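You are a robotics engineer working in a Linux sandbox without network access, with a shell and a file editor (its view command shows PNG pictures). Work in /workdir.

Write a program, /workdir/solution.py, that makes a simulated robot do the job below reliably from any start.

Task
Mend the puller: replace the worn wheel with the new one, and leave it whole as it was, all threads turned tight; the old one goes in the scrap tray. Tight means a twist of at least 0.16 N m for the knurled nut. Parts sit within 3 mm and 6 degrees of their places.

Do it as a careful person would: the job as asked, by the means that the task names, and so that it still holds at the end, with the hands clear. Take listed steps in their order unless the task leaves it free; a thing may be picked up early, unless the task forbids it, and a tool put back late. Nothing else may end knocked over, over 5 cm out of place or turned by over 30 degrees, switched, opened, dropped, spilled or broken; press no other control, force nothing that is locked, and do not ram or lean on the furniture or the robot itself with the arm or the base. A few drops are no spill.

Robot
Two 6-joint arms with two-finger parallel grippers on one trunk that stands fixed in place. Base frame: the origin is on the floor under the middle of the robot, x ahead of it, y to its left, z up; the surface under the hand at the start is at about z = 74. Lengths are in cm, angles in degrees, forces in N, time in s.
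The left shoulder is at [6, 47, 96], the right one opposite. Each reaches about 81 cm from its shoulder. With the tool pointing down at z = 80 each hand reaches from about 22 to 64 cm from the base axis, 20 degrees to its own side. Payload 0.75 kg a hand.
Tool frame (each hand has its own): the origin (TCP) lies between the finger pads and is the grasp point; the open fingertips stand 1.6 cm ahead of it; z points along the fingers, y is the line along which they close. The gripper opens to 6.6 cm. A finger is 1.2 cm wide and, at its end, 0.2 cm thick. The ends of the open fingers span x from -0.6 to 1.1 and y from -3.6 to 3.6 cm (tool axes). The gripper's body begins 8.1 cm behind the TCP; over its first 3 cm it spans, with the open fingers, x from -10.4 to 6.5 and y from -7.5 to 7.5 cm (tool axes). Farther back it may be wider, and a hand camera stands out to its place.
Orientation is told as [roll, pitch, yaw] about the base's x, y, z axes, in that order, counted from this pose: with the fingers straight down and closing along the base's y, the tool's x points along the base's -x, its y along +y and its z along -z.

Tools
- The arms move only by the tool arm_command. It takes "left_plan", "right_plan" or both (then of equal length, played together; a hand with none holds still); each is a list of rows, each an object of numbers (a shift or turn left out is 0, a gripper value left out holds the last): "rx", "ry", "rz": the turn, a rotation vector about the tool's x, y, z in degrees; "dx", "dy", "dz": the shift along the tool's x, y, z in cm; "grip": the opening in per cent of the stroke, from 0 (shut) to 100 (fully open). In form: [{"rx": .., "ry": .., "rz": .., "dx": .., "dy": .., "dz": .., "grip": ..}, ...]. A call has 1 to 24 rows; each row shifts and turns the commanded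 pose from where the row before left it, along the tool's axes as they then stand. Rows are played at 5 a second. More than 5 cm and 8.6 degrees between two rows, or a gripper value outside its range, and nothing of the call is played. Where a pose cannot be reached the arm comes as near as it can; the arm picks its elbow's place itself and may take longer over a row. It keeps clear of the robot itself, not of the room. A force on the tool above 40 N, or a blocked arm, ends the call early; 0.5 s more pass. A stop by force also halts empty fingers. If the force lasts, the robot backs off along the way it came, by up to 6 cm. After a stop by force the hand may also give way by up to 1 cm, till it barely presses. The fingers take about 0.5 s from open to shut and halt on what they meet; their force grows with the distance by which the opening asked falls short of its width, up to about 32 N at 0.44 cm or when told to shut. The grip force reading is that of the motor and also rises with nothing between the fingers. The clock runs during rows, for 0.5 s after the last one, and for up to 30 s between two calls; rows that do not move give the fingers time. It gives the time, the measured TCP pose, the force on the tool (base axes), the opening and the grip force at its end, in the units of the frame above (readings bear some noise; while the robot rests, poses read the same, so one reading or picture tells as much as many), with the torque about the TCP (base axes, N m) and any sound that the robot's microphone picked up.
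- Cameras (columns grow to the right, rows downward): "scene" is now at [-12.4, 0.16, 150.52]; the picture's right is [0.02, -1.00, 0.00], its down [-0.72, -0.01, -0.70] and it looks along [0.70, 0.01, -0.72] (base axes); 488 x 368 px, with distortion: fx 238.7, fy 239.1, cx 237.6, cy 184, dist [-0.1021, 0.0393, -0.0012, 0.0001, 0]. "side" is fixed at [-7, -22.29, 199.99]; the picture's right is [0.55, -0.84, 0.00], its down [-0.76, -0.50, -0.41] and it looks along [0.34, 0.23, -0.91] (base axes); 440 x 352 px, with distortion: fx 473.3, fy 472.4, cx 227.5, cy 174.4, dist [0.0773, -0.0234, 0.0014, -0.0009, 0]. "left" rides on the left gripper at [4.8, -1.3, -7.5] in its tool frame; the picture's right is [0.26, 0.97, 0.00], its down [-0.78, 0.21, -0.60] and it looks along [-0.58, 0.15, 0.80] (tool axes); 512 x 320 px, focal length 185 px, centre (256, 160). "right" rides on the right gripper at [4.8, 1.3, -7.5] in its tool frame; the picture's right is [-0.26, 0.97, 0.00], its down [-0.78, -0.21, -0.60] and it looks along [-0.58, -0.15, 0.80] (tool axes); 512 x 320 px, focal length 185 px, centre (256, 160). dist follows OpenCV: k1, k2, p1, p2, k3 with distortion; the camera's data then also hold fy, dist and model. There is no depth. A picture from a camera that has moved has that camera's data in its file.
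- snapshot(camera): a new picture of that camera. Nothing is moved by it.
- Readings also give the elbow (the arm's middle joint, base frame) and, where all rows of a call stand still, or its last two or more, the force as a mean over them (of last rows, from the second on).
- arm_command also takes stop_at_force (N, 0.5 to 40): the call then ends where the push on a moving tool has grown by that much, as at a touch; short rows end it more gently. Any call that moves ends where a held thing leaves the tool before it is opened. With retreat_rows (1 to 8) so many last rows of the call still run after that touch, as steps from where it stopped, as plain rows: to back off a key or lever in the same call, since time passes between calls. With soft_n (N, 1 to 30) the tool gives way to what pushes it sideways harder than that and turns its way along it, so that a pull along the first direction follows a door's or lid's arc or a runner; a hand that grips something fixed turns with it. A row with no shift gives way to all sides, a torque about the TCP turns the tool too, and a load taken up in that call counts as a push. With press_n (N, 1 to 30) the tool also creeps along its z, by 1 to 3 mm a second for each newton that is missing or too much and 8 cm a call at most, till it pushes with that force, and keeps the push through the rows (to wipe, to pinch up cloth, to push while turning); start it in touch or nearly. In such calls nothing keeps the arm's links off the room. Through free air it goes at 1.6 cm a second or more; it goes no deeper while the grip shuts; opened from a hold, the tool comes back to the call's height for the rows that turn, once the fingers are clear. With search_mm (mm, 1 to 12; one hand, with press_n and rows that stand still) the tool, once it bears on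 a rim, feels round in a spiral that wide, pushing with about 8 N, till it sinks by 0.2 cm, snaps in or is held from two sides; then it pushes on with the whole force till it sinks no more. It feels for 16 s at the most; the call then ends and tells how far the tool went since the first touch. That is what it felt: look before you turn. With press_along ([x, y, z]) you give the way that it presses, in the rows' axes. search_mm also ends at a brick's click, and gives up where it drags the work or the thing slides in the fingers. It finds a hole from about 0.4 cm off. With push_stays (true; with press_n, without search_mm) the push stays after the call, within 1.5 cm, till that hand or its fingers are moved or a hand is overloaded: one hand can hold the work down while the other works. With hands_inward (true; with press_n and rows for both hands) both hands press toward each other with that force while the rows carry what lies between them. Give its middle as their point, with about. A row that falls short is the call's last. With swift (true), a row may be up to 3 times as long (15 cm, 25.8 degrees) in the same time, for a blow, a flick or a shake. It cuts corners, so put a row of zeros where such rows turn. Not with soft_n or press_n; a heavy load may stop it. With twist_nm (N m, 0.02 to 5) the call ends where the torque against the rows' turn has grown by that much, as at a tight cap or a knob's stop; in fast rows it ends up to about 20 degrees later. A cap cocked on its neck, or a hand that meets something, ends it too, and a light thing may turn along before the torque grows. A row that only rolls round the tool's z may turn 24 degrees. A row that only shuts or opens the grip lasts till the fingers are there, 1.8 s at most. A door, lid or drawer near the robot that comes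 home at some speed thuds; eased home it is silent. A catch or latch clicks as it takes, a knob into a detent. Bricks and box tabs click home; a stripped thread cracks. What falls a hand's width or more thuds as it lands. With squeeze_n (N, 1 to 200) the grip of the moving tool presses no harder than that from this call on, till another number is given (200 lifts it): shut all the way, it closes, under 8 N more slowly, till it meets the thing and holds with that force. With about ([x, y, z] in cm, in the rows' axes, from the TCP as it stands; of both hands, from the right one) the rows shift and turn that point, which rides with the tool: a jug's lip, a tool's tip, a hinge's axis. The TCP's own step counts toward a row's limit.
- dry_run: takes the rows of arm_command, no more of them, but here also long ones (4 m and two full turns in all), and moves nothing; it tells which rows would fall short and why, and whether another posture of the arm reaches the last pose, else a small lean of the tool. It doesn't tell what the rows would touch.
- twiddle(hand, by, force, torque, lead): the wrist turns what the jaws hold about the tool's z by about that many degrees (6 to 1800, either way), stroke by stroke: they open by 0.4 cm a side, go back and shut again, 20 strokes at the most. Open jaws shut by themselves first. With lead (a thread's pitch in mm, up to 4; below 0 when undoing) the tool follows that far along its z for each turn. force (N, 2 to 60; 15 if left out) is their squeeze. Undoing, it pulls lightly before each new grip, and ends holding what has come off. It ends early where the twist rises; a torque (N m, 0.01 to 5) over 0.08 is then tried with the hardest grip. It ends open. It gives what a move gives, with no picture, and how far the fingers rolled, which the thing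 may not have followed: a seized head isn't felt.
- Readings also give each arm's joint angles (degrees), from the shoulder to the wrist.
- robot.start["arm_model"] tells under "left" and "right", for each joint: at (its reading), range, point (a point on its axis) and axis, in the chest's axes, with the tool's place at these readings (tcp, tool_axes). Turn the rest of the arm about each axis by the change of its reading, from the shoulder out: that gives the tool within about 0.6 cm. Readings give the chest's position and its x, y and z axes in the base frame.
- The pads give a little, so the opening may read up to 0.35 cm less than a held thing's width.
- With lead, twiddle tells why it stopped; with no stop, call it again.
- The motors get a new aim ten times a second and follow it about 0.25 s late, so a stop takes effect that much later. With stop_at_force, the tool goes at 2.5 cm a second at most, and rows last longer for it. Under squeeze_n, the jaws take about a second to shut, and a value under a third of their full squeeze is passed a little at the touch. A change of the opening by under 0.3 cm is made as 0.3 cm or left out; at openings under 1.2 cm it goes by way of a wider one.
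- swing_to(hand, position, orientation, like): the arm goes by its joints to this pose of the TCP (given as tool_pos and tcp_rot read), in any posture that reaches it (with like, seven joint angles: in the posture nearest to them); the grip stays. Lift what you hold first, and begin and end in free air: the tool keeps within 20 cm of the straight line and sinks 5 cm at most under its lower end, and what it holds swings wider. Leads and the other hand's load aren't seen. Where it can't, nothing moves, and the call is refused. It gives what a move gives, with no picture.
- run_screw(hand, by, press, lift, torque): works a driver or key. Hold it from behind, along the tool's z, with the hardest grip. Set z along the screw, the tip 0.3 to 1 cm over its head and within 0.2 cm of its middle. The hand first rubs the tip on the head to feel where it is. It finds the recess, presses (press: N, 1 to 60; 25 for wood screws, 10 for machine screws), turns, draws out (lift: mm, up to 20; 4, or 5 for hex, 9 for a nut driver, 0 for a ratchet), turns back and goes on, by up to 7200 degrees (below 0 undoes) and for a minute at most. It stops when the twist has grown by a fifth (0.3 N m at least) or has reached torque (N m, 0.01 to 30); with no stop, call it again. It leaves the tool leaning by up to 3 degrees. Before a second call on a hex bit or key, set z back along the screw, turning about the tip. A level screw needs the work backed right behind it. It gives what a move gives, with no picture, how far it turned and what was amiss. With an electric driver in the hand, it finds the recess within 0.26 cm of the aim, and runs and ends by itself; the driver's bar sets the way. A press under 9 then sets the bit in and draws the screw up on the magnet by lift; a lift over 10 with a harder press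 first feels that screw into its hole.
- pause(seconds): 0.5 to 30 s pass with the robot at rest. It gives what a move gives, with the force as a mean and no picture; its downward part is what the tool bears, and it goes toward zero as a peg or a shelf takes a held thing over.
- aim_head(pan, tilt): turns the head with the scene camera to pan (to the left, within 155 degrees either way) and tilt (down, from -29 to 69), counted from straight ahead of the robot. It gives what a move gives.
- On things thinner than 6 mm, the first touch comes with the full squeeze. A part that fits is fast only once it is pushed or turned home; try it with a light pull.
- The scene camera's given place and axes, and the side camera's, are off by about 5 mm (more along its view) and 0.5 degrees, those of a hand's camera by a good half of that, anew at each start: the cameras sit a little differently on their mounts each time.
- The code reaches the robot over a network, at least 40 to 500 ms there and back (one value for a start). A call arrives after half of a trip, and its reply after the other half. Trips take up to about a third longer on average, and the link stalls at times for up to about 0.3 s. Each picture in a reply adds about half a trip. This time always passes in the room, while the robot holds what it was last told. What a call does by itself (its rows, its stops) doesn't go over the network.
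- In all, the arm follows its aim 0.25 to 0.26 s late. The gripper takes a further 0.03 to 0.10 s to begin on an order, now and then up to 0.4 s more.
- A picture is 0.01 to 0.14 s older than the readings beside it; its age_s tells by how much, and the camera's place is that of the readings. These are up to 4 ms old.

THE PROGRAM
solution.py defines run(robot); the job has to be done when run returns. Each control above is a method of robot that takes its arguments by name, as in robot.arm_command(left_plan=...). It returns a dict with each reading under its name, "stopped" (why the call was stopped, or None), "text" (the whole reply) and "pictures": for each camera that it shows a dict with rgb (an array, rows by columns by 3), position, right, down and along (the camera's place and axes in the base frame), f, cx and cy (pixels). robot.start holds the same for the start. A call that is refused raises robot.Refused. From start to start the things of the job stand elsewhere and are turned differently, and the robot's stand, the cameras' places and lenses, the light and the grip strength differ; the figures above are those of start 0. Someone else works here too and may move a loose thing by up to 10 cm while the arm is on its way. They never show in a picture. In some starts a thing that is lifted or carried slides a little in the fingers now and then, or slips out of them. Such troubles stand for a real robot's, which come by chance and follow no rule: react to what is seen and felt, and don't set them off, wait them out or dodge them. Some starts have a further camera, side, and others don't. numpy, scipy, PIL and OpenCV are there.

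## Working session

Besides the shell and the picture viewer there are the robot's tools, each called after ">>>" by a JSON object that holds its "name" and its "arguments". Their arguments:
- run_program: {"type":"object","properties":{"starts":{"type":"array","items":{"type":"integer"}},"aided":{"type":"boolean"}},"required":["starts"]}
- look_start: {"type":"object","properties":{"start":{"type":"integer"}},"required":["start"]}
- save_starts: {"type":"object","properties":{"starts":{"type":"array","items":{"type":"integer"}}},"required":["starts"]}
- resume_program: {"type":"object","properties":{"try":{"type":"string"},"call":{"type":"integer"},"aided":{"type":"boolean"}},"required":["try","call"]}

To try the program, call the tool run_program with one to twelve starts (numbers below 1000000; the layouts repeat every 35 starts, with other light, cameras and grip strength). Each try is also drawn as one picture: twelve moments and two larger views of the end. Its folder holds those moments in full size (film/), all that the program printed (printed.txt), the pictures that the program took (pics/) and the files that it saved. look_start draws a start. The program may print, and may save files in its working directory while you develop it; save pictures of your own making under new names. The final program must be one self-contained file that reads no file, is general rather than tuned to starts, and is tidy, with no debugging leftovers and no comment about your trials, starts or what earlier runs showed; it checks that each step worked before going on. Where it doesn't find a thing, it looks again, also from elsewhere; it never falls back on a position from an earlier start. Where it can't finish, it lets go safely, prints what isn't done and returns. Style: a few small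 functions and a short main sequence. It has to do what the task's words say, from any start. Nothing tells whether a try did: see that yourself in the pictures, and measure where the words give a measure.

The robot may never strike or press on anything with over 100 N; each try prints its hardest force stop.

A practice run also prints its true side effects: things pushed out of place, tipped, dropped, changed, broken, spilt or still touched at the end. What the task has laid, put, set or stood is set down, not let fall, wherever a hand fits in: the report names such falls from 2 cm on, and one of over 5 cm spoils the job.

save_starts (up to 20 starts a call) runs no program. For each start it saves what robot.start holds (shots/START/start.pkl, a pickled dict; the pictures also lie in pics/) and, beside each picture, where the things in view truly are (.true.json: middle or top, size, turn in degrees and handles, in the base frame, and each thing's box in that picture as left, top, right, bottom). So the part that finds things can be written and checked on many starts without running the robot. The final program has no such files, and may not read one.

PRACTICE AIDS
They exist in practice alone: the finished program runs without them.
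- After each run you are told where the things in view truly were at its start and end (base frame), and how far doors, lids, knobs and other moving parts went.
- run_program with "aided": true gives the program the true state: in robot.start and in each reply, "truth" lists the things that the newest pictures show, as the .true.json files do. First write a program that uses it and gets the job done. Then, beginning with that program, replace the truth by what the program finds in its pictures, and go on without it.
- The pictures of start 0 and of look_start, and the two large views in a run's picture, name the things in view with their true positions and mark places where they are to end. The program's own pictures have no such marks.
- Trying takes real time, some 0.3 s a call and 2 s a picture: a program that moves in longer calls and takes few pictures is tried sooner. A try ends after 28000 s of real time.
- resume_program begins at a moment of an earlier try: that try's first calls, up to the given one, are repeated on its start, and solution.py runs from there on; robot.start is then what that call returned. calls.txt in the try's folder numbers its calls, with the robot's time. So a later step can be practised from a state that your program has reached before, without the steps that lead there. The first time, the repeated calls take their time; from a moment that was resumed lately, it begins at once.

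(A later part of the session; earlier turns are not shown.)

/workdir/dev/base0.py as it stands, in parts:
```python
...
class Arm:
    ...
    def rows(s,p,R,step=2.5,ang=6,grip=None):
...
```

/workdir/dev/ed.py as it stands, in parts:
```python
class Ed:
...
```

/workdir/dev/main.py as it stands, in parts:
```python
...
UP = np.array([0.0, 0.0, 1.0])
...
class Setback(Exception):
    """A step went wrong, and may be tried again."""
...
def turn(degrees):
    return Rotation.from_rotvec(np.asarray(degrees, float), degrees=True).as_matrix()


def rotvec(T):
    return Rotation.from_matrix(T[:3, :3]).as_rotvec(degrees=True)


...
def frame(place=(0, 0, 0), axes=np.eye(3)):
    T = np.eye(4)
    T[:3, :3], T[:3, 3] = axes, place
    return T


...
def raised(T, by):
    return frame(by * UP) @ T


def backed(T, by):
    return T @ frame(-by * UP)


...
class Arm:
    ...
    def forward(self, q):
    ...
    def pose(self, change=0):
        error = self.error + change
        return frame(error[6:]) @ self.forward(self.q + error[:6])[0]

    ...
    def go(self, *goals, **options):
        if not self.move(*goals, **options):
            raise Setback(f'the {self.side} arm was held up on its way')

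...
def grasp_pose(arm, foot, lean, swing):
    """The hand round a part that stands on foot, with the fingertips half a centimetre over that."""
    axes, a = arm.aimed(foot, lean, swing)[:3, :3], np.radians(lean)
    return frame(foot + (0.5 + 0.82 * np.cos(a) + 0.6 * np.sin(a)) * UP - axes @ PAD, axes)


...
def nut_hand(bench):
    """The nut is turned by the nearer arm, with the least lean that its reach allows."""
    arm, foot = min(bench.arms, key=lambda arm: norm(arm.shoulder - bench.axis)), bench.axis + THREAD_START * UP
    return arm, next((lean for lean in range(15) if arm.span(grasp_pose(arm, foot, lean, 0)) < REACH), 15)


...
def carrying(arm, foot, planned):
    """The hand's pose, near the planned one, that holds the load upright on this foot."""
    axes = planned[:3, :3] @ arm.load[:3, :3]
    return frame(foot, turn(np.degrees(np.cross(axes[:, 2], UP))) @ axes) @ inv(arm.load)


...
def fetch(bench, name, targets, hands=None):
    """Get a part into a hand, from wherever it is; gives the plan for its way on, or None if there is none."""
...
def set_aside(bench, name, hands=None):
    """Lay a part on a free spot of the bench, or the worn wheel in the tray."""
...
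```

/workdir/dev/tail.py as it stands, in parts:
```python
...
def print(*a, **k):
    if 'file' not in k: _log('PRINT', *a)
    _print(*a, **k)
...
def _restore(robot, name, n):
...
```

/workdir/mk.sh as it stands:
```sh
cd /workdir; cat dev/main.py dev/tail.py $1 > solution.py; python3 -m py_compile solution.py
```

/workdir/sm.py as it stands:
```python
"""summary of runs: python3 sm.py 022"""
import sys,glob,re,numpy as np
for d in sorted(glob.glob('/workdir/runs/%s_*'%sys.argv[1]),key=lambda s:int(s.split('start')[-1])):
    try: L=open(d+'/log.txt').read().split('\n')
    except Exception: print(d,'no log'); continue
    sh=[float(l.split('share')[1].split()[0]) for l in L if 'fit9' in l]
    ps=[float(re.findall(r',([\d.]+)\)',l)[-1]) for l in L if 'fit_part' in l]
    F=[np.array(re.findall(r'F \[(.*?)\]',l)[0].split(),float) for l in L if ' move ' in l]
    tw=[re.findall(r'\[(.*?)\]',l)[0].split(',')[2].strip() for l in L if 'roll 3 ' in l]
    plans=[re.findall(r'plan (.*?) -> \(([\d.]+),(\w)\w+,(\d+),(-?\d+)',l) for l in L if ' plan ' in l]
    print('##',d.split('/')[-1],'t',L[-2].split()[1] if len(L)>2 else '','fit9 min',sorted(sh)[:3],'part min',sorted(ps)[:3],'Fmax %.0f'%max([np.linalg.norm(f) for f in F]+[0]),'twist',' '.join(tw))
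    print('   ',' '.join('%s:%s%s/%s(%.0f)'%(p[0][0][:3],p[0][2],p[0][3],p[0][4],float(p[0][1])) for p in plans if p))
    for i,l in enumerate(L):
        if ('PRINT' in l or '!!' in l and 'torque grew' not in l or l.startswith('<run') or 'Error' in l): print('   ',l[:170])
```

View /workdir/runs/026_start10/film.png

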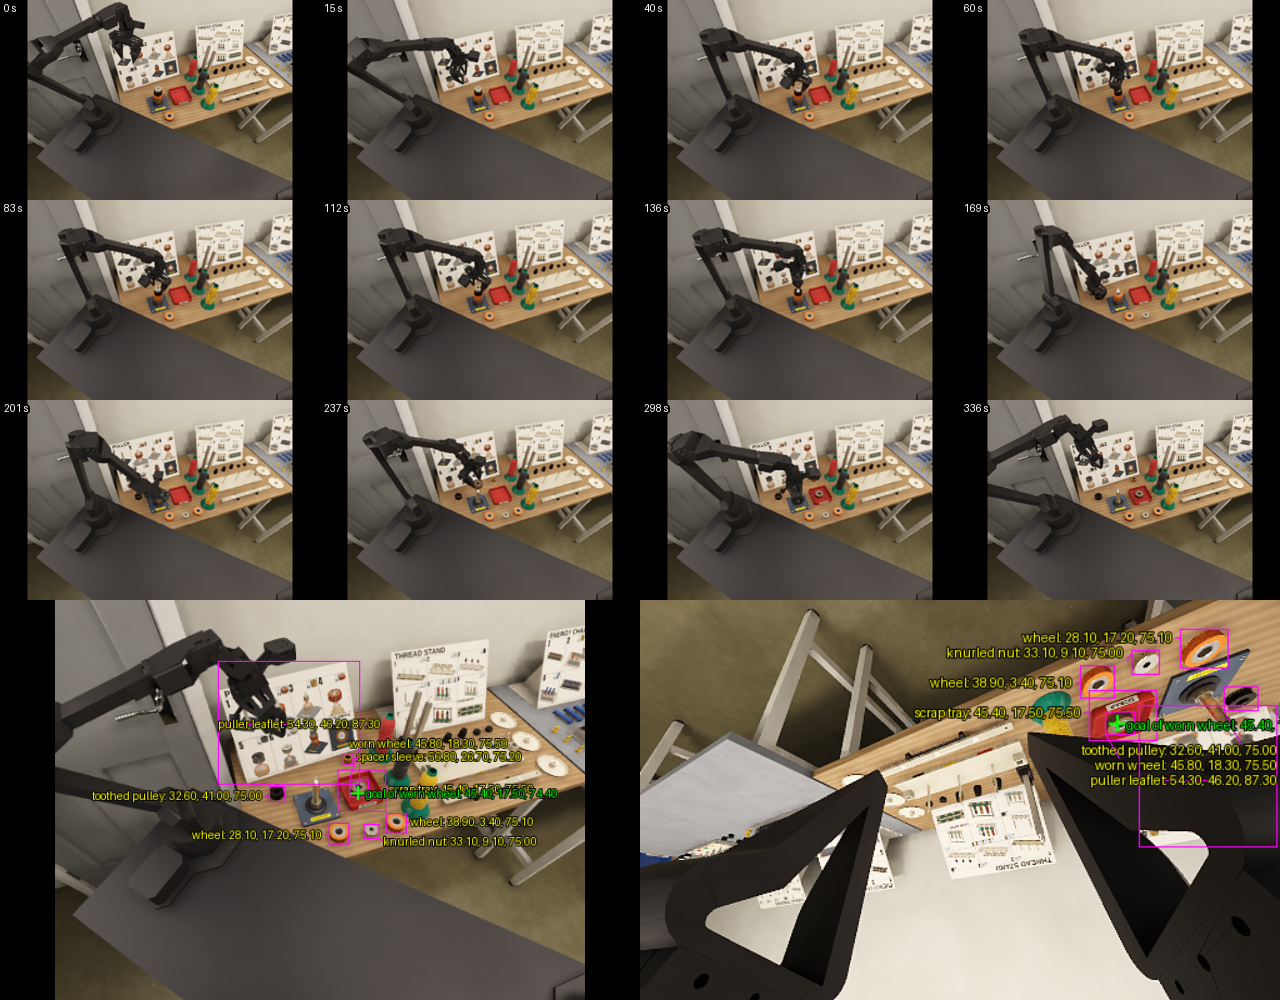

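```bash
cd /workdir; cat > dev/x1.py <<'EOF'

def _run(robot):
    bench=_restore(robot,'026_start10',141)
    arm=bench.working
    def rows_to(*poses):
        last=arm.forward(arm.q)[0]; rows=[]
        for T in poses:
            row=inv(last)@T; last=T
            rows.append(dict(zip(('dx','dy','dz','rx','ry','rz'),np.r_[row[:3,3],rotvec(row)].tolist())))
        return rows
    foot=np.array([28.1,17.2,74])
    g=grasp_pose(arm,foot,30,90)
    import time
    t=time.time()
    r=robot.r.dry_run(left_plan=rows_to(raised(arm.pose(),10),backed(g,15),g))
    print(time.time()-t,{k:v for k,v in r.items()})
    g=grasp_pose(arm,foot,0,0)
    r=robot.r.dry_run(left_plan=rows_to(raised(arm.pose(),10),backed(g,15),g))
    print(time.time()-t,{k:v for k,v in r.items()})
    for lean in (0,10,20,30):
        for swing in (-45,0,45,90):
            out=[]
            for x in (24,26,28,30,32):
                g=grasp_pose(arm,np.array([x,17.2,74]),lean,swing)
                r=robot.r.dry_run(left_plan=rows_to(raised(arm.pose(),10),backed(g,15),g))
                out.append('body' if 'body' in r['text'] else 'short' if 'short by' in r['text'] else 'ok')
            print(lean,swing,out)
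    print(time.time()-t)
EOF
sh mk.sh dev/x1.py
```

```text
(no output)
```

>>> {"name": "resume_program", "arguments": {"try": "026_start10", "call": 141}}

```text
start 10: the program ran to its end; ended at 252 s after 82 calls; force stops 0; side effects: none; picture: runs/027_start10/film.png
truly, at the start (base frame, cm): wheel middle [28.1, 17.2, 75.1], turned -82.0 degrees; wheel middle [33.9, 27.6, 83.1], turned -45.0 degrees; toothed pulley middle [33.9, 27.6, 85.2], turned -45.0 degrees; knurled nut middle [33.9, 27.6, 87.3], turned -45.0 degrees; worn wheel middle [33.9, 27.6, 78.5], turned -45.0 degrees; scrap tray top [45.4, 17.5, 74.4], turned -45.0 degrees; puller leaflet middle [54.3, 46.2, 87.3], turned -40.0 degrees; door lever middle [28.5, 79.6, 102.1], turned to -0.0 degrees (shut 0.0, open 40.0); scrap tray middle [45.4, 17.5, 75.5], turned -45.0 degrees
truly, at the end (base frame, cm): wheel middle [28.1, 17.2, 75.1], turned -82.0 degrees; spacer sleeve middle [56.8, 26.7, 75.2], turned -39.0 degrees; wheel middle [38.9, 3.4, 75.1], turned -68.0 degrees; toothed pulley middle [32.6, 41.0, 75.0], turned -24.0 degrees; knurled nut middle [33.1, 9.1, 75.0], turned 57.0 degrees; worn wheel middle [45.8, 18.3, 75.5], turned -41.0 degrees; scrap tray top [45.4, 17.5, 74.4], turned -45.0 degrees; scrap tray middle [45.4, 17.5, 75.5], turned -45.0 degrees; binding thread cone middle [56.7, 8.3, 82.4], turned 55.0 degrees; binding thread cone middle [65.5, 17.2, 82.4], turned -45.0 degrees; binding thread cone middle [47.9, -0.5, 82.4], turned 5.0 degrees; puller leaflet middle [54.3, 46.2, 87.3], turned -40.0 degrees; square post middle [70.5, 7.3, 86.6], turned -45.0 degrees; post holder middle [72.6, 9.4, 75.6], turned 45.0 degrees; square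 post middle [74.7, 11.5, 86.6], turned -45.0 degrees; cone holder middle [78.6, 2.0, 75.7], turned -45.0 degrees
truly, parts that move: door lever turns from 0 (shut) to 40 (open) degrees: -0 at the start, -0 to -0 on the way, -0 at the end
0.1201181411743164 {'stopped': None, 'text': 'every row is in reach', 'every row is in reach': '', 'pictures': {}}
0.21651506423950195 {'stopped': None, 'text': 'every row is in reach', 'every row is in reach': '', 'pictures': {}}
0 -45 ['ok', 'ok', 'ok', 'ok', 'ok']
0 0 ['ok', 'ok', 'ok', 'ok', 'ok']
0 45 ['ok', 'ok', 'ok', 'ok', 'ok']
0 90 ['ok', 'ok', 'ok', 'ok', 'ok']
10 -45 ['ok', 'ok', 'ok', 'ok', 'ok']
10 0 ['body', 'ok', 'ok', 'ok', 'ok']
10 45 ['body', 'ok', 'ok', 'ok', 'ok']
10 90 ['ok', 'ok', 'ok', 'ok', 'ok']
20 -45 ['ok', 'ok', 'ok', 'ok', 'ok']
20 0 ['body', 'ok', 'ok', 'ok', 'ok']
20 45 ['body', 'body', 'ok', 'ok', 'ok']
20 90 ['body', 'ok', 'ok', 'ok', 'ok']
30 -45 ['ok', 'ok', 'ok', 'ok', 'ok']
30 0 ['short', 'short', 'short', 'short', 'short']
30 45 ['body', 'body', 'body', 'ok', 'ok']
30 90 ['body', 'body', 'ok', 'ok', 'ok']
7.815601587295532
```

```bash
cd /workdir; python3 - <<'EOF'
import sys; sys.path.insert(0,'/workdir/dev')
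from ed import Ed
e=Ed()
e('''def plan(bench, name, source, targets, hands):
    """Among these (arm, lean), the one that serves best at both ends of a part's way; None if none does."""''',
'''def plan(bench, name, source, targets, hands, limit=500):
    """The (arm, lean) that serves best at both ends of a part's way; None if none takes it up under the limit."""''')
e('''        if cost < 500:
            more''','''        if cost < limit:
            more''')
e('''    cost = 0.2 * away + 1.5 * np.maximum(5.5 - bench.room, 0) ** 2 + np.maximum(9 - apart, 0) ** 2
''','''    cost = 0.2 * away + 1.5 * np.maximum(5.5 - bench.room, 0) ** 2 + np.maximum(9 - apart, 0) ** 2
    if name == 'new wheel':
        cost += np.maximum(35 - bench.spots[:, 0], 0) ** 2
''')
e('''def fetch(bench, name, targets, hands=None):''','''def fetch(bench, name, targets, hands=None, limit=500):''')
e('''    how = plan(bench, name, bench.seat(len(bench.stack) - 1) if on_shaft else bench.loose[name], targets, hands)
''','''    source = bench.seat(len(bench.stack) - 1) if on_shaft else bench.loose[name]
    how = plan(bench, name, source, targets, hands, limit)
''')
e('''    arm, lean = nut_hand(bench)
    if name not in bench.stack:
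        how = fetch(bench, name, [(bench.seat(len(bench.stack)), 0)], [(arm, lean)] if name == 'nut' else None)
        if how is None:
            set_aside(bench, name)
            raise Setback(f'the {name} had to be brought within reach')
''','''    """Put a part on the stack; one that lies awkwardly for that is first moved to a better spot."""
    arm, lean = nut_hand(bench)
    if name not in bench.stack:
        seat, hands = [(bench.seat(len(bench.stack)), 0)], [(arm, lean)] if name == 'nut' else None
        how = fetch(bench, name, seat, hands, 18)
        if how is None:
            set_aside(bench, name)
            how = fetch(bench, name, seat, hands)
        if how is None:
            raise Setback(f'the {name} cannot be brought to the shaft from where it lies')
''')
e('''            arm.go(carrying(arm, bench.axis + z * UP, frame(axes=turn(wiggle * UP)) @ planned), step=0.4 if z > 11 else 1)
''','''            turned = frame(axes=turn(wiggle * UP)) @ planned
            arm.go(carrying(arm, bench.axis + z * UP, turned), step=0.4 if z > 11 else 1)
''')
EOF
cat dev/ed.py; sh mk.sh; awk 'length>120' dev/main.py
```

```text
class Ed:
    def __init__(s,f='/workdir/dev/main.py'): s.f=f; s.s=open(f).read()
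    def __call__(s,a,b):
        assert s.s.count(a)==1,(s.s.count(a),a)
        s.s=s.s.replace(a,b); open(s.f,'w').write(s.s)
    def between(s,a,b,new):
        assert s.s.count(a)==1,(s.s.count(a),a)
        i=s.s.index(a); j=s.s.index(b,i+len(a)) if b else len(s.s)
        s.s=s.s[:i]+new+s.s[j:]; open(s.f,'w').write(s.s)
```

>>> {"name": "run_program", "arguments": {"starts": [10,11,12,13,14,15,16,17,18,19], "aided": true}}

```text
start 10: the program ran to its end; ended at 645 s after 382 calls; force stops 2, the hardest at 40 N; side effects: none; picture: runs/028_start10/film.png
truly, at the start (base frame, cm): wheel middle [28.1, 17.2, 75.1], turned -82.0 degrees; wheel middle [33.9, 27.6, 83.1], turned -45.0 degrees; toothed pulley middle [33.9, 27.6, 85.2], turned -45.0 degrees; knurled nut middle [33.9, 27.6, 87.3], turned -45.0 degrees; worn wheel middle [33.9, 27.6, 78.5], turned -45.0 degrees; scrap tray top [45.4, 17.5, 74.4], turned -45.0 degrees; puller leaflet middle [54.3, 46.2, 87.3], turned -40.0 degrees; door lever middle [28.5, 79.6, 102.1], turned to -0.0 degrees (shut 0.0, open 40.0); scrap tray middle [45.4, 17.5, 75.5], turned -45.0 degrees
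truly, at the end (base frame, cm): wheel middle [33.9, 27.6, 78.5], turned 143.0 degrees; spacer sleeve middle [34.0, 27.6, 80.8], turned -128.0 degrees; wheel middle [34.0, 27.6, 83.1], turned -129.0 degrees; toothed pulley middle [33.9, 27.6, 85.2], turned 180.0 degrees; knurled nut middle [33.9, 27.6, 87.3], turned 70.0 degrees; worn wheel middle [45.8, 18.3, 75.5], turned -43.0 degrees; scrap tray top [45.4, 17.6, 74.4], turned -45.0 degrees; puller leaflet middle [54.3, 46.2, 87.3], turned -40.0 degrees; scrap tray middle [45.4, 17.6, 75.5], turned -45.0 degrees
truly, parts that move: door lever turns from 0 (shut) to 40 (open) degrees: -0 at the start, -0 to -0 on the way, -0 at the end
Setback: the left arm was held up on its way.
Setback: the left arm was held up on its way.
Setback: the left arm was held up on its way.
Setback: the wheel slipped out of the fingers.
Setback: the pulley is not where it was.
The puller is mended and the worn wheel lies in the scrap tray.

start 11: the program ran to its end; ended at 550 s after 324 calls; force stops 0; side effects: none; picture: runs/028_start11/film.png
truly, at the start (base frame, cm): wheel middle [32.2, 20.7, 75.1], turned -82.0 degrees; wheel middle [43.5, 5.5, 83.1], turned -90.0 degrees; toothed pulley middle [43.5, 5.5, 85.2], turned -90.0 degrees; knurled nut middle [43.5, 5.5, 87.3], turned -90.0 degrees; worn wheel middle [43.5, 5.5, 78.5], turned -90.0 degrees; scrap tray top [44.5, -9.7, 74.4], turned -90.0 degrees; binding thread cone middle [33.5, -24.2, 82.4], turned -40.0 degrees; binding thread cone middle [46.0, -24.2, 82.4], turned 10.0 degrees; scrap tray middle [44.5, -9.7, 75.5], turned -90.0 degrees; binding thread cone middle [58.5, -24.2, 82.4], turned -90.0 degrees; puller leaflet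 middle [64.5, 4.6, 87.3], turned -95.0 degrees
truly, at the end (base frame, cm): wheel middle [43.5, 5.5, 78.5], turned -54.0 degrees; spacer sleeve middle [43.5, 5.5, 80.8], turned -14.0 degrees; wheel middle [43.5, 5.5, 83.1], turned -90.0 degrees; toothed pulley middle [43.5, 5.5, 85.2], turned -87.0 degrees; knurled nut middle [43.5, 5.5, 87.4], turned 52.0 degrees; worn wheel middle [44.6, -9.8, 75.5], turned -148.0 degrees; scrap tray top [44.6, -9.6, 74.4], turned -90.0 degrees; binding thread cone middle [33.5, -24.2, 82.4], turned -40.0 degrees; binding thread cone middle [46.0, -24.2, 82.4], turned 10.0 degrees; square post middle [55.0, -34.7, 86.6], turned -90.0 degrees; thread guide bar middle [32.0, -53.2, 75.8], turned -90.0 degrees; bar rest middle [32.0, -53.2, 74.7], turned -90.0 degrees; square post middle [61.0, -34.7, 86.6], turned -90.0 degrees; binding thread cone middle [58.5, -24.2, 82.4], turned -90.0 degrees
Setback: the sleeve is not where it was.
The puller is mended and the worn wheel lies in the scrap tray.

start 12: the program ran to its end; ended at 645 s after 307 calls; force stops 0; side effects: none; picture: runs/028_start12/film.png
truly, at the start (base frame, cm): wheel middle [31.6, 20.0, 75.1], turned -45.0 degrees; wheel middle [43.5, 5.5, 83.1], turned -90.0 degrees; toothed pulley middle [43.5, 5.5, 85.2], turned -90.0 degrees; knurled nut middle [43.5, 5.5, 87.3], turned -90.0 degrees; worn wheel middle [43.5, 5.5, 78.5], turned -90.0 degrees; scrap tray top [44.5, -9.7, 74.4], turned -90.0 degrees; binding thread cone middle [33.5, -24.2, 82.4], turned -40.0 degrees; binding thread cone middle [46.0, -24.2, 82.4], turned 10.0 degrees; scrap tray middle [44.5, -9.7, 75.5], turned -90.0 degrees; binding thread cone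 middle [58.5, -24.2, 82.4], turned -90.0 degrees; square post middle [55.0, -34.7, 86.6], turned -90.0 degrees
truly, at the end (base frame, cm): wheel middle [43.5, 5.6, 78.5], turned -16.0 degrees; spacer sleeve middle [43.5, 5.5, 80.8], turned -101.0 degrees; wheel middle [43.5, 5.5, 83.1], turned -65.0 degrees; toothed pulley middle [43.5, 5.5, 85.2], turned -83.0 degrees; knurled nut middle [43.5, 5.5, 87.4], turned 148.0 degrees; worn wheel middle [44.9, -9.6, 75.5], turned -124.0 degrees; scrap tray top [44.6, -9.6, 74.4], turned -90.0 degrees; binding thread cone middle [33.5, -24.2, 82.4], turned -40.0 degrees; binding thread cone middle [46.0, -24.2, 82.4], turned 10.0 degrees; square post middle [55.0, -34.7, 86.6], turned -90.0 degrees; thread guide bar middle [32.0, -53.2, 75.8], turned -90.0 degrees; bar rest middle [32.0, -53.2, 74.7], turned -90.0 degrees; square post middle [61.0, -34.7, 86.6], turned -90.0 degrees; binding thread cone middle [58.5, -24.2, 82.4], turned -90.0 degrees; thread stand foot middle [45.0, -53.2, 79.7], turned -90.0 degrees
truly, parts that move: door lever turns from 0 (shut) to 40 (open) degrees: -0 at the start, -0 to -0 on the way, -0 at the end
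The puller is mended and the worn wheel lies in the scrap tray.

start 13: the program ran to its end; ended at 544 s after 315 calls; force stops 0; side effects: none; picture: runs/028_start13/film.png
truly, at the start (base frame, cm): wheel middle [45.3, 13.3, 75.1], turned -21.0 degrees; spacer sleeve middle [38.5, 0.5, 80.8], turned -90.0 degrees; wheel middle [38.5, 0.5, 83.1], turned -90.0 degrees; toothed pulley middle [38.5, 0.5, 85.2], turned -90.0 degrees; knurled nut middle [38.5, 0.5, 87.3], turned -90.0 degrees; worn wheel middle [38.5, 0.5, 78.5], turned -90.0 degrees; scrap tray top [39.5, -14.7, 74.4], turned -90.0 degrees; binding thread cone middle [28.5, -29.2, 82.4], turned -40.0 degrees; binding thread cone middle [41.0, -29.2, 82.4], turned 10.0 degrees; scrap tray middle [39.5, -14.7, 75.5], turned -90.0 degrees; puller leaflet middle [66.6, -1.1, 87.3], turned -94.0 degrees; binding thread cone middle [53.5, -29.2, 82.4], turned -90.0 degrees; square post middle [50.0, -39.7, 86.6], turned -90.0 degrees
truly, at the end (base frame, cm): wheel middle [38.5, 0.5, 78.5], turned -20.0 degrees; spacer sleeve middle [38.5, 0.5, 80.8], turned -104.0 degrees; wheel middle [38.5, 0.5, 83.1], turned -111.0 degrees; toothed pulley middle [38.5, 0.5, 85.2], turned -73.0 degrees; knurled nut middle [38.5, 0.5, 87.3], turned 52.0 degrees; worn wheel middle [39.5, -15.0, 75.5], turned 168.0 degrees; scrap tray top [39.6, -14.6, 74.4], turned -90.0 degrees; binding thread cone middle [28.5, -29.2, 82.4], turned -40.0 degrees; binding thread cone middle [41.0, -29.2, 82.4], turned 10.0 degrees; square post middle [50.0, -39.7, 86.6], turned -90.0 degrees; square post middle [56.0, -39.7, 86.6], turned -90.0 degrees; binding thread cone middle [53.5, -29.2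, 82.4], turned -90.0 degrees; scrap tray middle [39.6, -14.6, 75.5], turned -90.0 degrees; thread guide bar middle [27.0, -58.2, 75.8], turned -90.0 degrees; bar rest middle [27.0, -58.2, 74.7], turned -90.0 degrees; post holder middle [53.0, -39.7, 75.6], turned 0.0 degrees
truly, parts that move: door lever turns from 0 (shut) to 40 (open) degrees: -0 at the start, -0 to -0 on the way, -0 at the end
The puller is mended and the worn wheel lies in the scrap tray.

start 14: the program ran to its end; ended at 678 s after 315 calls; force stops 0; side effects: none; picture: runs/028_start14/film.png
truly, at the start (base frame, cm): wheel middle [38.0, 18.4, 75.1], turned 82.0 degrees; spacer sleeve middle [43.5, 5.5, 80.8], turned -90.0 degrees; wheel middle [43.5, 5.5, 83.1], turned -90.0 degrees; toothed pulley middle [43.5, 5.5, 85.2], turned -90.0 degrees; knurled nut middle [43.5, 5.5, 87.3], turned -90.0 degrees; worn wheel middle [43.5, 5.5, 78.5], turned -90.0 degrees; scrap tray top [44.5, -9.7, 74.4], turned -90.0 degrees; binding thread cone middle [33.5, -24.2, 82.4], turned -40.0 degrees; binding thread cone middle [46.0, -24.2, 82.4], turned 10.0 degrees; door lever middle [76.4, 46.2, 102.1], turned to -0.0 degrees (shut 0.0, open 40.0); scrap tray middle [44.5, -9.7, 75.5], turned -90.0 degrees; puller leaflet middle [71.1, 4.9, 87.3], turned -93.0 degrees; binding thread cone middle [58.5, -24.2, 82.4], turned -90.0 degrees
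truly, at the end (base frame, cm): wheel middle [43.5, 5.5, 78.5], turned 106.0 degrees; spacer sleeve middle [43.5, 5.5, 80.8], turned -57.0 degrees; wheel middle [43.5, 5.5, 83.1], turned -102.0 degrees; toothed pulley middle [43.5, 5.5, 85.2], turned -90.0 degrees; knurled nut middle [43.5, 5.5, 87.4], turned 55.0 degrees; worn wheel middle [44.8, -9.7, 75.5], turned -147.0 degrees; scrap tray top [44.5, -9.7, 74.4], turned -90.0 degrees; binding thread cone middle [33.5, -24.2, 82.4], turned -40.0 degrees; binding thread cone middle [46.0, -24.2, 82.4], turned 10.0 degrees; square post middle [55.0, -34.7, 86.6], turned -90.0 degrees; thread guide bar middle [32.0, -53.2, 75.8], turned -90.0 degrees; bar rest middle [32.0, -53.2, 74.7], turned -90.0 degrees; square post middle [61.0, -34.7, 86.6], turned -90.0 degrees; binding thread cone middle [58.5, -24.2, 82.4], turned -90.0 degrees; thread stand foot middle [45.0, -53.2, 79.7], turned -90.0 degrees
truly, parts that move: door lever turns from 0 (shut) to 40 (open) degrees: -0 at the start, -0 to -0 on the way, -0 at the end
The puller is mended and the worn wheel lies in the scrap tray.

start 15: the program ran to its end; ended at 612 s after 308 calls; force stops 0; side effects: none; picture: runs/028_start15/film.png
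truly, at the start (base frame, cm): wheel middle [32.1, 18.7, 75.1], turned -45.0 degrees; wheel middle [43.5, 5.5, 83.1], turned -90.0 degrees; toothed pulley middle [43.5, 5.5, 85.2], turned -90.0 degrees; knurled nut middle [43.5, 5.5, 87.3], turned -90.0 degrees; worn wheel middle [43.5, 5.5, 78.5], turned -90.0 degrees; scrap tray top [44.5, -9.7, 74.4], turned -90.0 degrees; binding thread cone middle [33.5, -24.2, 82.4], turned -40.0 degrees; binding thread cone middle [46.0, -24.2, 82.4], turned 10.0 degrees; scrap tray middle [44.5, -9.7, 75.5], turned -90.0 degrees; binding thread cone middle [58.5, -24.2, 82.4], turned -90.0 degrees; square post middle [55.0, -34.7, 86.6], turned -90.0 degrees; puller leaflet middle [65.8, 6.9, 87.3], turned -91.0 degrees; square post middle [61.0, -34.7, 86.6], turned -90.0 degrees; post holder middle [58.0, -34.7, 75.6], turned 0.0 degrees
truly, at the end (base frame, cm): wheel middle [43.5, 5.5, 78.5], turned 44.0 degrees; spacer sleeve middle [43.5, 5.5, 80.8], turned -82.0 degrees; wheel middle [43.5, 5.6, 83.1], turned -104.0 degrees; toothed pulley middle [43.5, 5.5, 85.2], turned -88.0 degrees; knurled nut middle [43.5, 5.5, 87.4], turned 147.0 degrees; worn wheel middle [45.0, -9.7, 75.5], turned -146.0 degrees; scrap tray top [44.6, -9.7, 74.4], turned -90.0 degrees; binding thread cone middle [33.5, -24.2, 82.4], turned -40.0 degrees; binding thread cone middle [46.0, -24.2, 82.4], turned 10.0 degrees; square post middle [55.0, -34.7, 86.6], turned -90.0 degrees; thread guide bar middle [32.0, -53.2, 75.8], turned -90.0 degrees; square post middle [61.0, -34.7, 86.6], turned -90.0 degrees; bar rest middle [32.0, -53.2, 74.7], turned -90.0 degrees; binding thread cone middle [58.5, -24.2, 82.4], turned -90.0 degrees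; thread stand foot middle [45.0, -53.2, 79.7], turned -90.0 degrees
The puller is mended and the worn wheel lies in the scrap tray.

start 16: the program ran to its end; ended at 573 s after 291 calls; force stops 0; side effects: none; picture: runs/028_start16/film.png
truly, at the start (base frame, cm): wheel middle [30.5, 1.8, 75.1], turned 163.0 degrees; wheel middle [43.5, 10.5, 83.1], turned -90.0 degrees; toothed pulley middle [43.5, 10.5, 85.2], turned -90.0 degrees; knurled nut middle [43.5, 10.5, 87.3], turned -90.0 degrees; worn wheel middle [43.5, 10.5, 78.5], turned -90.0 degrees; scrap tray top [44.5, -4.7, 74.4], turned -90.0 degrees; binding thread cone middle [33.5, -19.2, 82.4], turned -40.0 degrees; binding thread cone middle [46.0, -19.2, 82.4], turned 10.0 degrees; scrap tray middle [44.5, -4.7, 75.5], turned -90.0 degrees; binding thread cone middle [58.5, -19.2, 82.4], turned -90.0 degrees; square post middle [55.0, -29.7, 86.6], turned -90.0 degrees
truly, at the end (base frame, cm): wheel middle [43.5, 10.6, 78.5], turned 165.0 degrees; spacer sleeve middle [43.5, 10.5, 80.8], turned -123.0 degrees; wheel middle [43.5, 10.5, 83.1], turned -90.0 degrees; toothed pulley middle [43.5, 10.5, 85.2], turned -90.0 degrees; knurled nut middle [43.5, 10.5, 87.4], turned 152.0 degrees; worn wheel middle [44.7, -4.7, 75.5], turned -22.0 degrees; scrap tray top [44.5, -4.6, 74.4], turned -90.0 degrees; binding thread cone middle [33.5, -19.2, 82.4], turned -40.0 degrees; binding thread cone middle [46.0, -19.2, 82.4], turned 10.0 degrees; square post middle [55.0, -29.7, 86.6], turned -90.0 degrees; thread guide bar middle [32.0, -48.2, 75.8], turned -90.0 degrees; bar rest middle [32.0, -48.2, 74.7], turned -90.0 degrees; square post middle [61.0, -29.7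, 86.6], turned -90.0 degrees; thread stand foot middle [45.0, -48.2, 79.7], turned -90.0 degrees; binding thread cone middle [58.5, -19.2, 82.4], turned -90.0 degrees
The puller is mended and the worn wheel lies in the scrap tray.

start 17: the program ran to its end; ended at 726 s after 345 calls; force stops 0; side effects: none; picture: runs/028_start17/film.png
truly, at the start (base frame, cm): wheel middle [31.4, 15.1, 75.1], turned 12.0 degrees; wheel middle [43.5, 5.5, 83.1], turned -90.0 degrees; toothed pulley middle [43.5, 5.5, 85.2], turned -90.0 degrees; knurled nut middle [43.5, 5.5, 87.3], turned -90.0 degrees; worn wheel middle [43.5, 5.5, 78.5], turned -90.0 degrees; scrap tray top [44.5, -9.7, 74.4], turned -90.0 degrees; binding thread cone middle [33.5, -24.2, 82.4], turned -40.0 degrees; binding thread cone middle [46.0, -24.2, 82.4], turned 10.0 degrees; scrap tray middle [44.5, -9.7, 75.5], turned -90.0 degrees; binding thread cone middle [58.5, -24.2, 82.4], turned -90.0 degrees; square post middle [55.0, -34.7, 86.6], turned -90.0 degrees; puller leaflet middle [65.9, 5.8, 87.3], turned -92.0 degrees; square post middle [61.0, -34.7, 86.6], turned -90.0 degrees
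truly, at the end (base frame, cm): wheel middle [43.5, 5.5, 78.5], turned -1.0 degrees; spacer sleeve middle [43.5, 5.5, 80.8], turned -89.0 degrees; wheel middle [43.5, 5.5, 83.1], turned -90.0 degrees; toothed pulley middle [43.5, 5.6, 85.2], turned -148.0 degrees; knurled nut middle [43.5, 5.5, 87.3], turned 81.0 degrees; worn wheel middle [44.7, -9.6, 75.5], turned -147.0 degrees; scrap tray top [44.7, -9.5, 74.4], turned -90.0 degrees; binding thread cone middle [33.5, -24.2, 82.4], turned -40.0 degrees; binding thread cone middle [46.0, -24.2, 82.4], turned 10.0 degrees; square post middle [55.0, -34.7, 86.6], turned -90.0 degrees; thread guide bar middle [32.0, -53.2, 75.8], turned -90.0 degrees; bar rest middle [32.0, -53.2, 74.7], turned -90.0 degrees; square post middle [61.0, -34.7, 86.6], turned -90.0 degrees; binding thread cone middle [58.5, -24.2, 82.4], turned -90.0 degrees; thread stand foot middle [45.0, -53.2, 79.7], turned -90.0 degrees
Setback: the sleeve slipped out of the fingers.
Setback: the pulley slipped out of the fingers.
The puller is mended and the worn wheel lies in the scrap tray.

start 18: the program ran to its end; ended at 565 s after 333 calls; force stops 0; side effects: none; picture: runs/028_start18/film.png
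truly, at the start (base frame, cm): wheel middle [36.1, 10.7, 75.1], turned 179.0 degrees; wheel middle [38.5, -4.5, 83.1], turned -90.0 degrees; toothed pulley middle [38.5, -4.5, 85.2], turned -90.0 degrees; knurled nut middle [38.5, -4.5, 87.3], turned -90.0 degrees; worn wheel middle [38.5, -4.5, 78.5], turned -90.0 degrees; scrap tray top [39.5, -19.7, 74.4], turned -90.0 degrees; binding thread cone middle [41.0, -34.2, 82.4], turned 10.0 degrees; binding thread cone middle [28.5, -34.2, 82.4], turned -40.0 degrees; scrap tray middle [39.5, -19.7, 75.5], turned -90.0 degrees; binding thread cone middle [53.5, -34.2, 82.4], turned -90.0 degrees; square post middle [50.0, -44.7, 86.6], turned -90.0 degrees; puller leaflet middle [57.2, -3.9, 87.3], turned -90.0 degrees; square post middle [56.0, -44.7, 86.6], turned -90.0 degrees; post holder middle [53.0, -44.7, 75.6], turned 0.0 degrees
truly, at the end (base frame, cm): wheel middle [38.5, -4.5, 78.5], turned 85.0 degrees; spacer sleeve middle [38.5, -4.4, 80.8], turned -80.0 degrees; wheel middle [38.5, -4.5, 83.1], turned -111.0 degrees; toothed pulley middle [38.5, -4.5, 85.2], turned -51.0 degrees; knurled nut middle [38.5, -4.5, 87.4], turned 35.0 degrees; worn wheel middle [39.3, -19.6, 75.5], turned -118.0 degrees; scrap tray top [39.7, -19.6, 74.4], turned -90.0 degrees; binding thread cone middle [28.5, -34.2, 82.4], turned -40.0 degrees; binding thread cone middle [41.0, -34.2, 82.4], turned 10.0 degrees; square post middle [50.0, -44.7, 86.6], turned -90.0 degrees; binding thread cone middle [53.5, -34.2, 82.4], turned -90.0 degrees; square post middle [56.0, -44.7, 86.6], turned -90.0 degrees; scrap tray middle [39.7, -19.6, 75.5], turned -90.0 degrees; post holder middle [53.0, -44.7, 75.6], turned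 0.0 degrees; thread guide bar middle [27.0, -63.2, 75.8], turned -90.0 degrees
truly, parts that move: door lever turns from 0 (shut) to 40 (open) degrees: -0 at the start, -0 to -0 on the way, -0 at the end
Setback: the new wheel is not where it was.
Setback: the sleeve slipped out of the fingers.
The puller is mended and the worn wheel lies in the scrap tray.

start 19: the program ran to its end; ended at 545 s after 319 calls; force stops 0; side effects: none; picture: runs/028_start19/film.png
truly, at the start (base frame, cm): wheel middle [40.9, 13.5, 75.1], turned -174.0 degrees; wheel middle [38.5, 0.5, 83.1], turned -90.0 degrees; toothed pulley middle [38.5, 0.5, 85.2], turned -90.0 degrees; knurled nut middle [38.5, 0.5, 87.3], turned -90.0 degrees; worn wheel middle [38.5, 0.5, 78.5], turned -90.0 degrees; scrap tray top [39.5, -14.7, 74.4], turned -90.0 degrees; binding thread cone middle [28.5, -29.2, 82.4], turned -40.0 degrees; binding thread cone middle [41.0, -29.2, 82.4], turned 10.0 degrees; scrap tray middle [39.5, -14.7, 75.5], turned -90.0 degrees; binding thread cone middle [53.5, -29.2, 82.4], turned -90.0 degrees; square post middle [50.0, -39.7, 86.6], turned -90.0 degrees; square post middle [56.0, -39.7, 86.6], turned -90.0 degrees; puller leaflet middle [64.9, 0.7, 87.3], turned -88.0 degrees; post holder middle [53.0, -39.7, 75.6], turned 0.0 degrees
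truly, at the end (base frame, cm): wheel middle [38.5, 0.5, 78.5], turned -171.0 degrees; spacer sleeve middle [38.5, 0.5, 80.8], turned -87.0 degrees; wheel middle [38.5, 0.5, 83.1], turned -81.0 degrees; toothed pulley middle [38.5, 0.5, 85.2], turned -89.0 degrees; knurled nut middle [38.5, 0.5, 87.3], turned 64.0 degrees; worn wheel middle [40.3, -15.0, 75.5], turned -180.0 degrees; scrap tray top [39.8, -14.5, 74.4], turned -90.0 degrees; binding thread cone middle [28.5, -29.2, 82.4], turned -40.0 degrees; binding thread cone middle [41.0, -29.2, 82.4], turned 10.0 degrees; square post middle [50.0, -39.7, 86.6], turned -90.0 degrees; square post middle [56.0, -39.7, 86.6], turned -90.0 degrees; binding thread cone middle [53.5, -29.2, 82.4], turned -90.0 degrees; scrap tray middle [39.8, -14.5, 75.5], turned -90.0 degrees; thread guide bar middle [27.0, -58.2, 75.8], turned -90.0 degrees; bar rest middle [27.0, -58.2, 74.7], turned -90.0 degrees; post holder middle [53.0, -39.7, 75.6], turned 0.0 degrees
truly, parts that move: door lever turns from 0 (shut) to 40 (open) degrees: -0 at the start, -0 to -0 on the way, -0 at the end
The puller is mended and the worn wheel lies in the scrap tray.
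```

```bash
cd /workdir; python3 sm.py 028 | grep -v "is mended"; for s in 10 11 12 13 14 15 16 17 18 19; do grep -o "knurled nut \[[^;]*" runs/028_start$s/log.txt | sed -n '1p;$p' | tr '\n' ' '; echo; done
```

```text
## 028_start10 t 645 fit9 min [0.7, 0.75, 0.77] part min [0.39, 0.41, 0.45] Fmax 38 twist 0.04 0.25 0.4
    nut:l0/0(7) pul:l0/0(5) whe:l30/45(10) sle:l30/45(11) wor:l30/-60(10) new:l20/90(51) new:l40/15(17) new:l40/15(19) new:l40/15(77) new:l30/45(98) new:l40/-15(17) sle:l30/45(6) whe:l30/45(4) whe:l30/45(4) pul:l0/0(2) pul:l30/75(6) nut:l0/0(0)
    155  268    !! ['stopped in row 1 (left hand): the force on the tool passed its limit at 40 N (the readings are from after the stop); the commanded pose is now the measur
    162  277    !! ['left hand out of reach, approached as far as the arm can: row 3 (row 3: joint 6 at its end (1 is at the shoulder); short by 1.0 cm and 1.0 degrees)']
    162  277 PRINT Setback: the left arm was held up on its way.
    171  288    !! ['left hand out of reach, approached as far as the arm can: row 1 (row 1: joint 6 at its end (1 is at the shoulder); short by 0.6 cm and 0.0 degrees)']
    171  288 PRINT Setback: the left arm was held up on its way.
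    180  299    !! ['left hand out of reach, approached as far as the arm can: row 2 (row 2: joint 6 at its end (1 is at the shoulder); short by 1.0 cm and 0.0 degrees)']
    180  299 PRINT Setback: the left arm was held up on its way.
    198  331    !! ['stopped in row 1 (left hand): the force on the tool passed its limit at 40 N (the readings are from after the stop); the commanded pose is now the measur
    256  417    !! ['heard: thud', 'stopped in row 7 (left hand): the held thing left the tool; the commanded pose is now the measured one']
    256  417 PRINT Setback: the wheel slipped out of the fingers.
    287  462 PRINT Setback: the pulley is not where it was.
## 028_start11 t 550 fit9 min [0.74, 0.74, 0.83] part min [0.0, 0.0, 0.45] Fmax 20 twist 0.09 0.32
    nut:l0/0(12) pul:l10/0(3) whe:l10/0(3) sle:l30/-30(7) wor:r30/0(12) new:l30/-60(8) sle:l30/0(3) sle:l20/-30(1) whe:l10/0(0) pul:l10/0(0) nut:l0/0(7)
    183  318 PRINT Setback: the sleeve is not where it was.
## 028_start12 t 644 fit9 min [0.8, 0.81, 0.82] part min [0.67, 0.69, 0.73] Fmax 17 twist 0.13 0.31
    nut:l0/0(8) pul:l10/0(3) whe:l10/0(4) sle:l10/0(5) wor:r30/-15(12) new:l30/-60(8) sle:l10/-30(1) whe:l10/15(1) pul:l10/0(0) nut:l0/0(3)
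## 028_start13 t 544 fit9 min [0.73, 0.79, 0.84] part min [0.69, 0.7, 0.7] Fmax 16 twist 0.04 0.35
    nut:l0/0(12) pul:l10/0(3) whe:l20/0(4) sle:l10/0(6) wor:r30/30(11) new:l30/-45(7) sle:l10/15(2) whe:l20/15(1) pul:l10/-15(1) nut:l0/15(5)
## 028_start14 t 677 fit9 min [0.78, 0.78, 0.84] part min [0.65, 0.71, 0.71] Fmax 18 twist 0.15 0.31
    nut:l0/0(8) pul:l10/0(3) whe:l10/0(3) sle:l20/0(5) wor:r30/0(12) new:l30/-60(8) sle:l20/-30(2) whe:l10/15(0) pul:l10/0(0) nut:l0/0(2)
## 028_start15 t 612 fit9 min [0.8, 0.82, 0.9] part min [0.62, 0.73, 0.77] Fmax 19 twist 0.12 0.34
    nut:l0/0(7) pul:l10/0(3) whe:l10/0(3) sle:l20/0(7) wor:r30/0(12) new:l30/-60(8) sle:l20/0(2) whe:l10/15(0) pul:l10/0(0) nut:l0/0(2)
## 028_start16 t 573 fit9 min [0.77, 0.87, 0.87] part min [0.77, 0.78, 0.78] Fmax 20 twist 0.12 0.26 0.27 0.21 0.32
    nut:l0/0(5) pul:l0/0(2) whe:l0/0(3) sle:l20/0(6) wor:l30/-45(8) new:l30/-30(8) sle:l20/30(2) whe:l0/0(0) pul:l0/0(0) nut:l0/0(0)
## 028_start17 t 726 fit9 min [0.74, 0.8, 0.84] part min [0.48, 0.68, 0.7] Fmax 20 twist 0.07 0.3 0.55
    nut:l0/0(9) pul:l10/0(3) whe:l10/0(3) sle:l30/30(8) sle:l30/-30(8) wor:r30/0(12) new:r30/0(4) sle:l30/-15(6) whe:l10/0(0) pul:l10/0(0) pul:l20/30(3) nut:l0/0(3)
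    122  274    !! ['stopped in row 6 (left hand): the held thing left the tool; the commanded pose is now the measured one']
    122  274 PRINT Setback: the sleeve slipped out of the fingers.
    247  512    !! ['stopped in row 4 (left hand): the held thing left the tool; the commanded pose is now the measured one']
    247  512 PRINT Setback: the pulley slipped out of the fingers.
## 028_start18 t 565 fit9 min [0.76, 0.77, 0.85] part min [0.47, 0.47, 0.72] Fmax 16 twist 0.23 0.12 0.25 0.25 0.26 0.33
    nut:r0/0(7) pul:r0/0(4) whe:r20/0(8) sle:r0/0(7) wor:r30/-45(9) new:r30/-15(6) new:l30/45(7) sle:r0/-15(4) sle:r0/-15(1) whe:r20/15(2) pul:r10/-30(1) nut:r0/-45(2)
    146  262 PRINT Setback: the new wheel is not where it was.
    193  337    !! ['heard: thud', 'stopped in row 8 (right hand): the held thing left the tool; the commanded pose is now the measured one']
    193  337 PRINT Setback: the sleeve slipped out of the fingers.
## 028_start19 t 545 fit9 min [0.73, 0.79, 0.85] part min [0.61, 0.61, 0.7] Fmax 21 twist 0.14 0.37
    nut:l0/0(11) pul:l10/0(4) whe:l10/0(6) sle:l20/0(6) wor:r30/30(12) new:l30/-45(7) sle:l20/0(5) whe:l20/30(2) pul:l10/0(1) nut:l0/0(5)
knurled nut [ 0.   0.  12.3] tilt 0 yaw -45.0 knurled nut [ 0.   0.  12.3] tilt 0 yaw 70.0 
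knurled nut [ 0.   0.  12.3] tilt 0 yaw -90.0 knurled nut [ 0.   0.  12.4] tilt 0 yaw 52.0 
knurled nut [ 0.   0.  12.3] tilt 0 yaw -90.0 knurled nut [ 0.   0.  12.4] tilt 0 yaw 148.0 
knurled nut [ 0.   0.  12.3] tilt 0 yaw -90.0 knurled nut [ 0.   0.  12.3] tilt 0 yaw 52.0 
knurled nut [ 0.   0.  12.3] tilt 0 yaw -90.0 knurled nut [ 0.   0.  12.4] tilt 0 yaw 55.0 
knurled nut [ 0.   0.  12.3] tilt 0 yaw -90.0 knurled nut [ 0.   0.  12.4] tilt 0 yaw 147.0 
knurled nut [ 0.   0.  12.3] tilt 0 yaw -90.0 knurled nut [ 0.   0.  12.4] tilt 0 yaw 152.0 
knurled nut [ 0.   0.  12.3] tilt 0 yaw -90.0 knurled nut [ 0.   0.  12.3] tilt 0 yaw 81.0 
knurled nut [ 0.   0.  12.3] tilt 0 yaw -90.0 knurled nut [ 0.   0.  12.4] tilt 0 yaw 35.0 
knurled nut [ 0.   0.  12.3] tilt 0 yaw -90.0 knurled nut [ 0.   0.  12.3] tilt 0 yaw 64.0 
```

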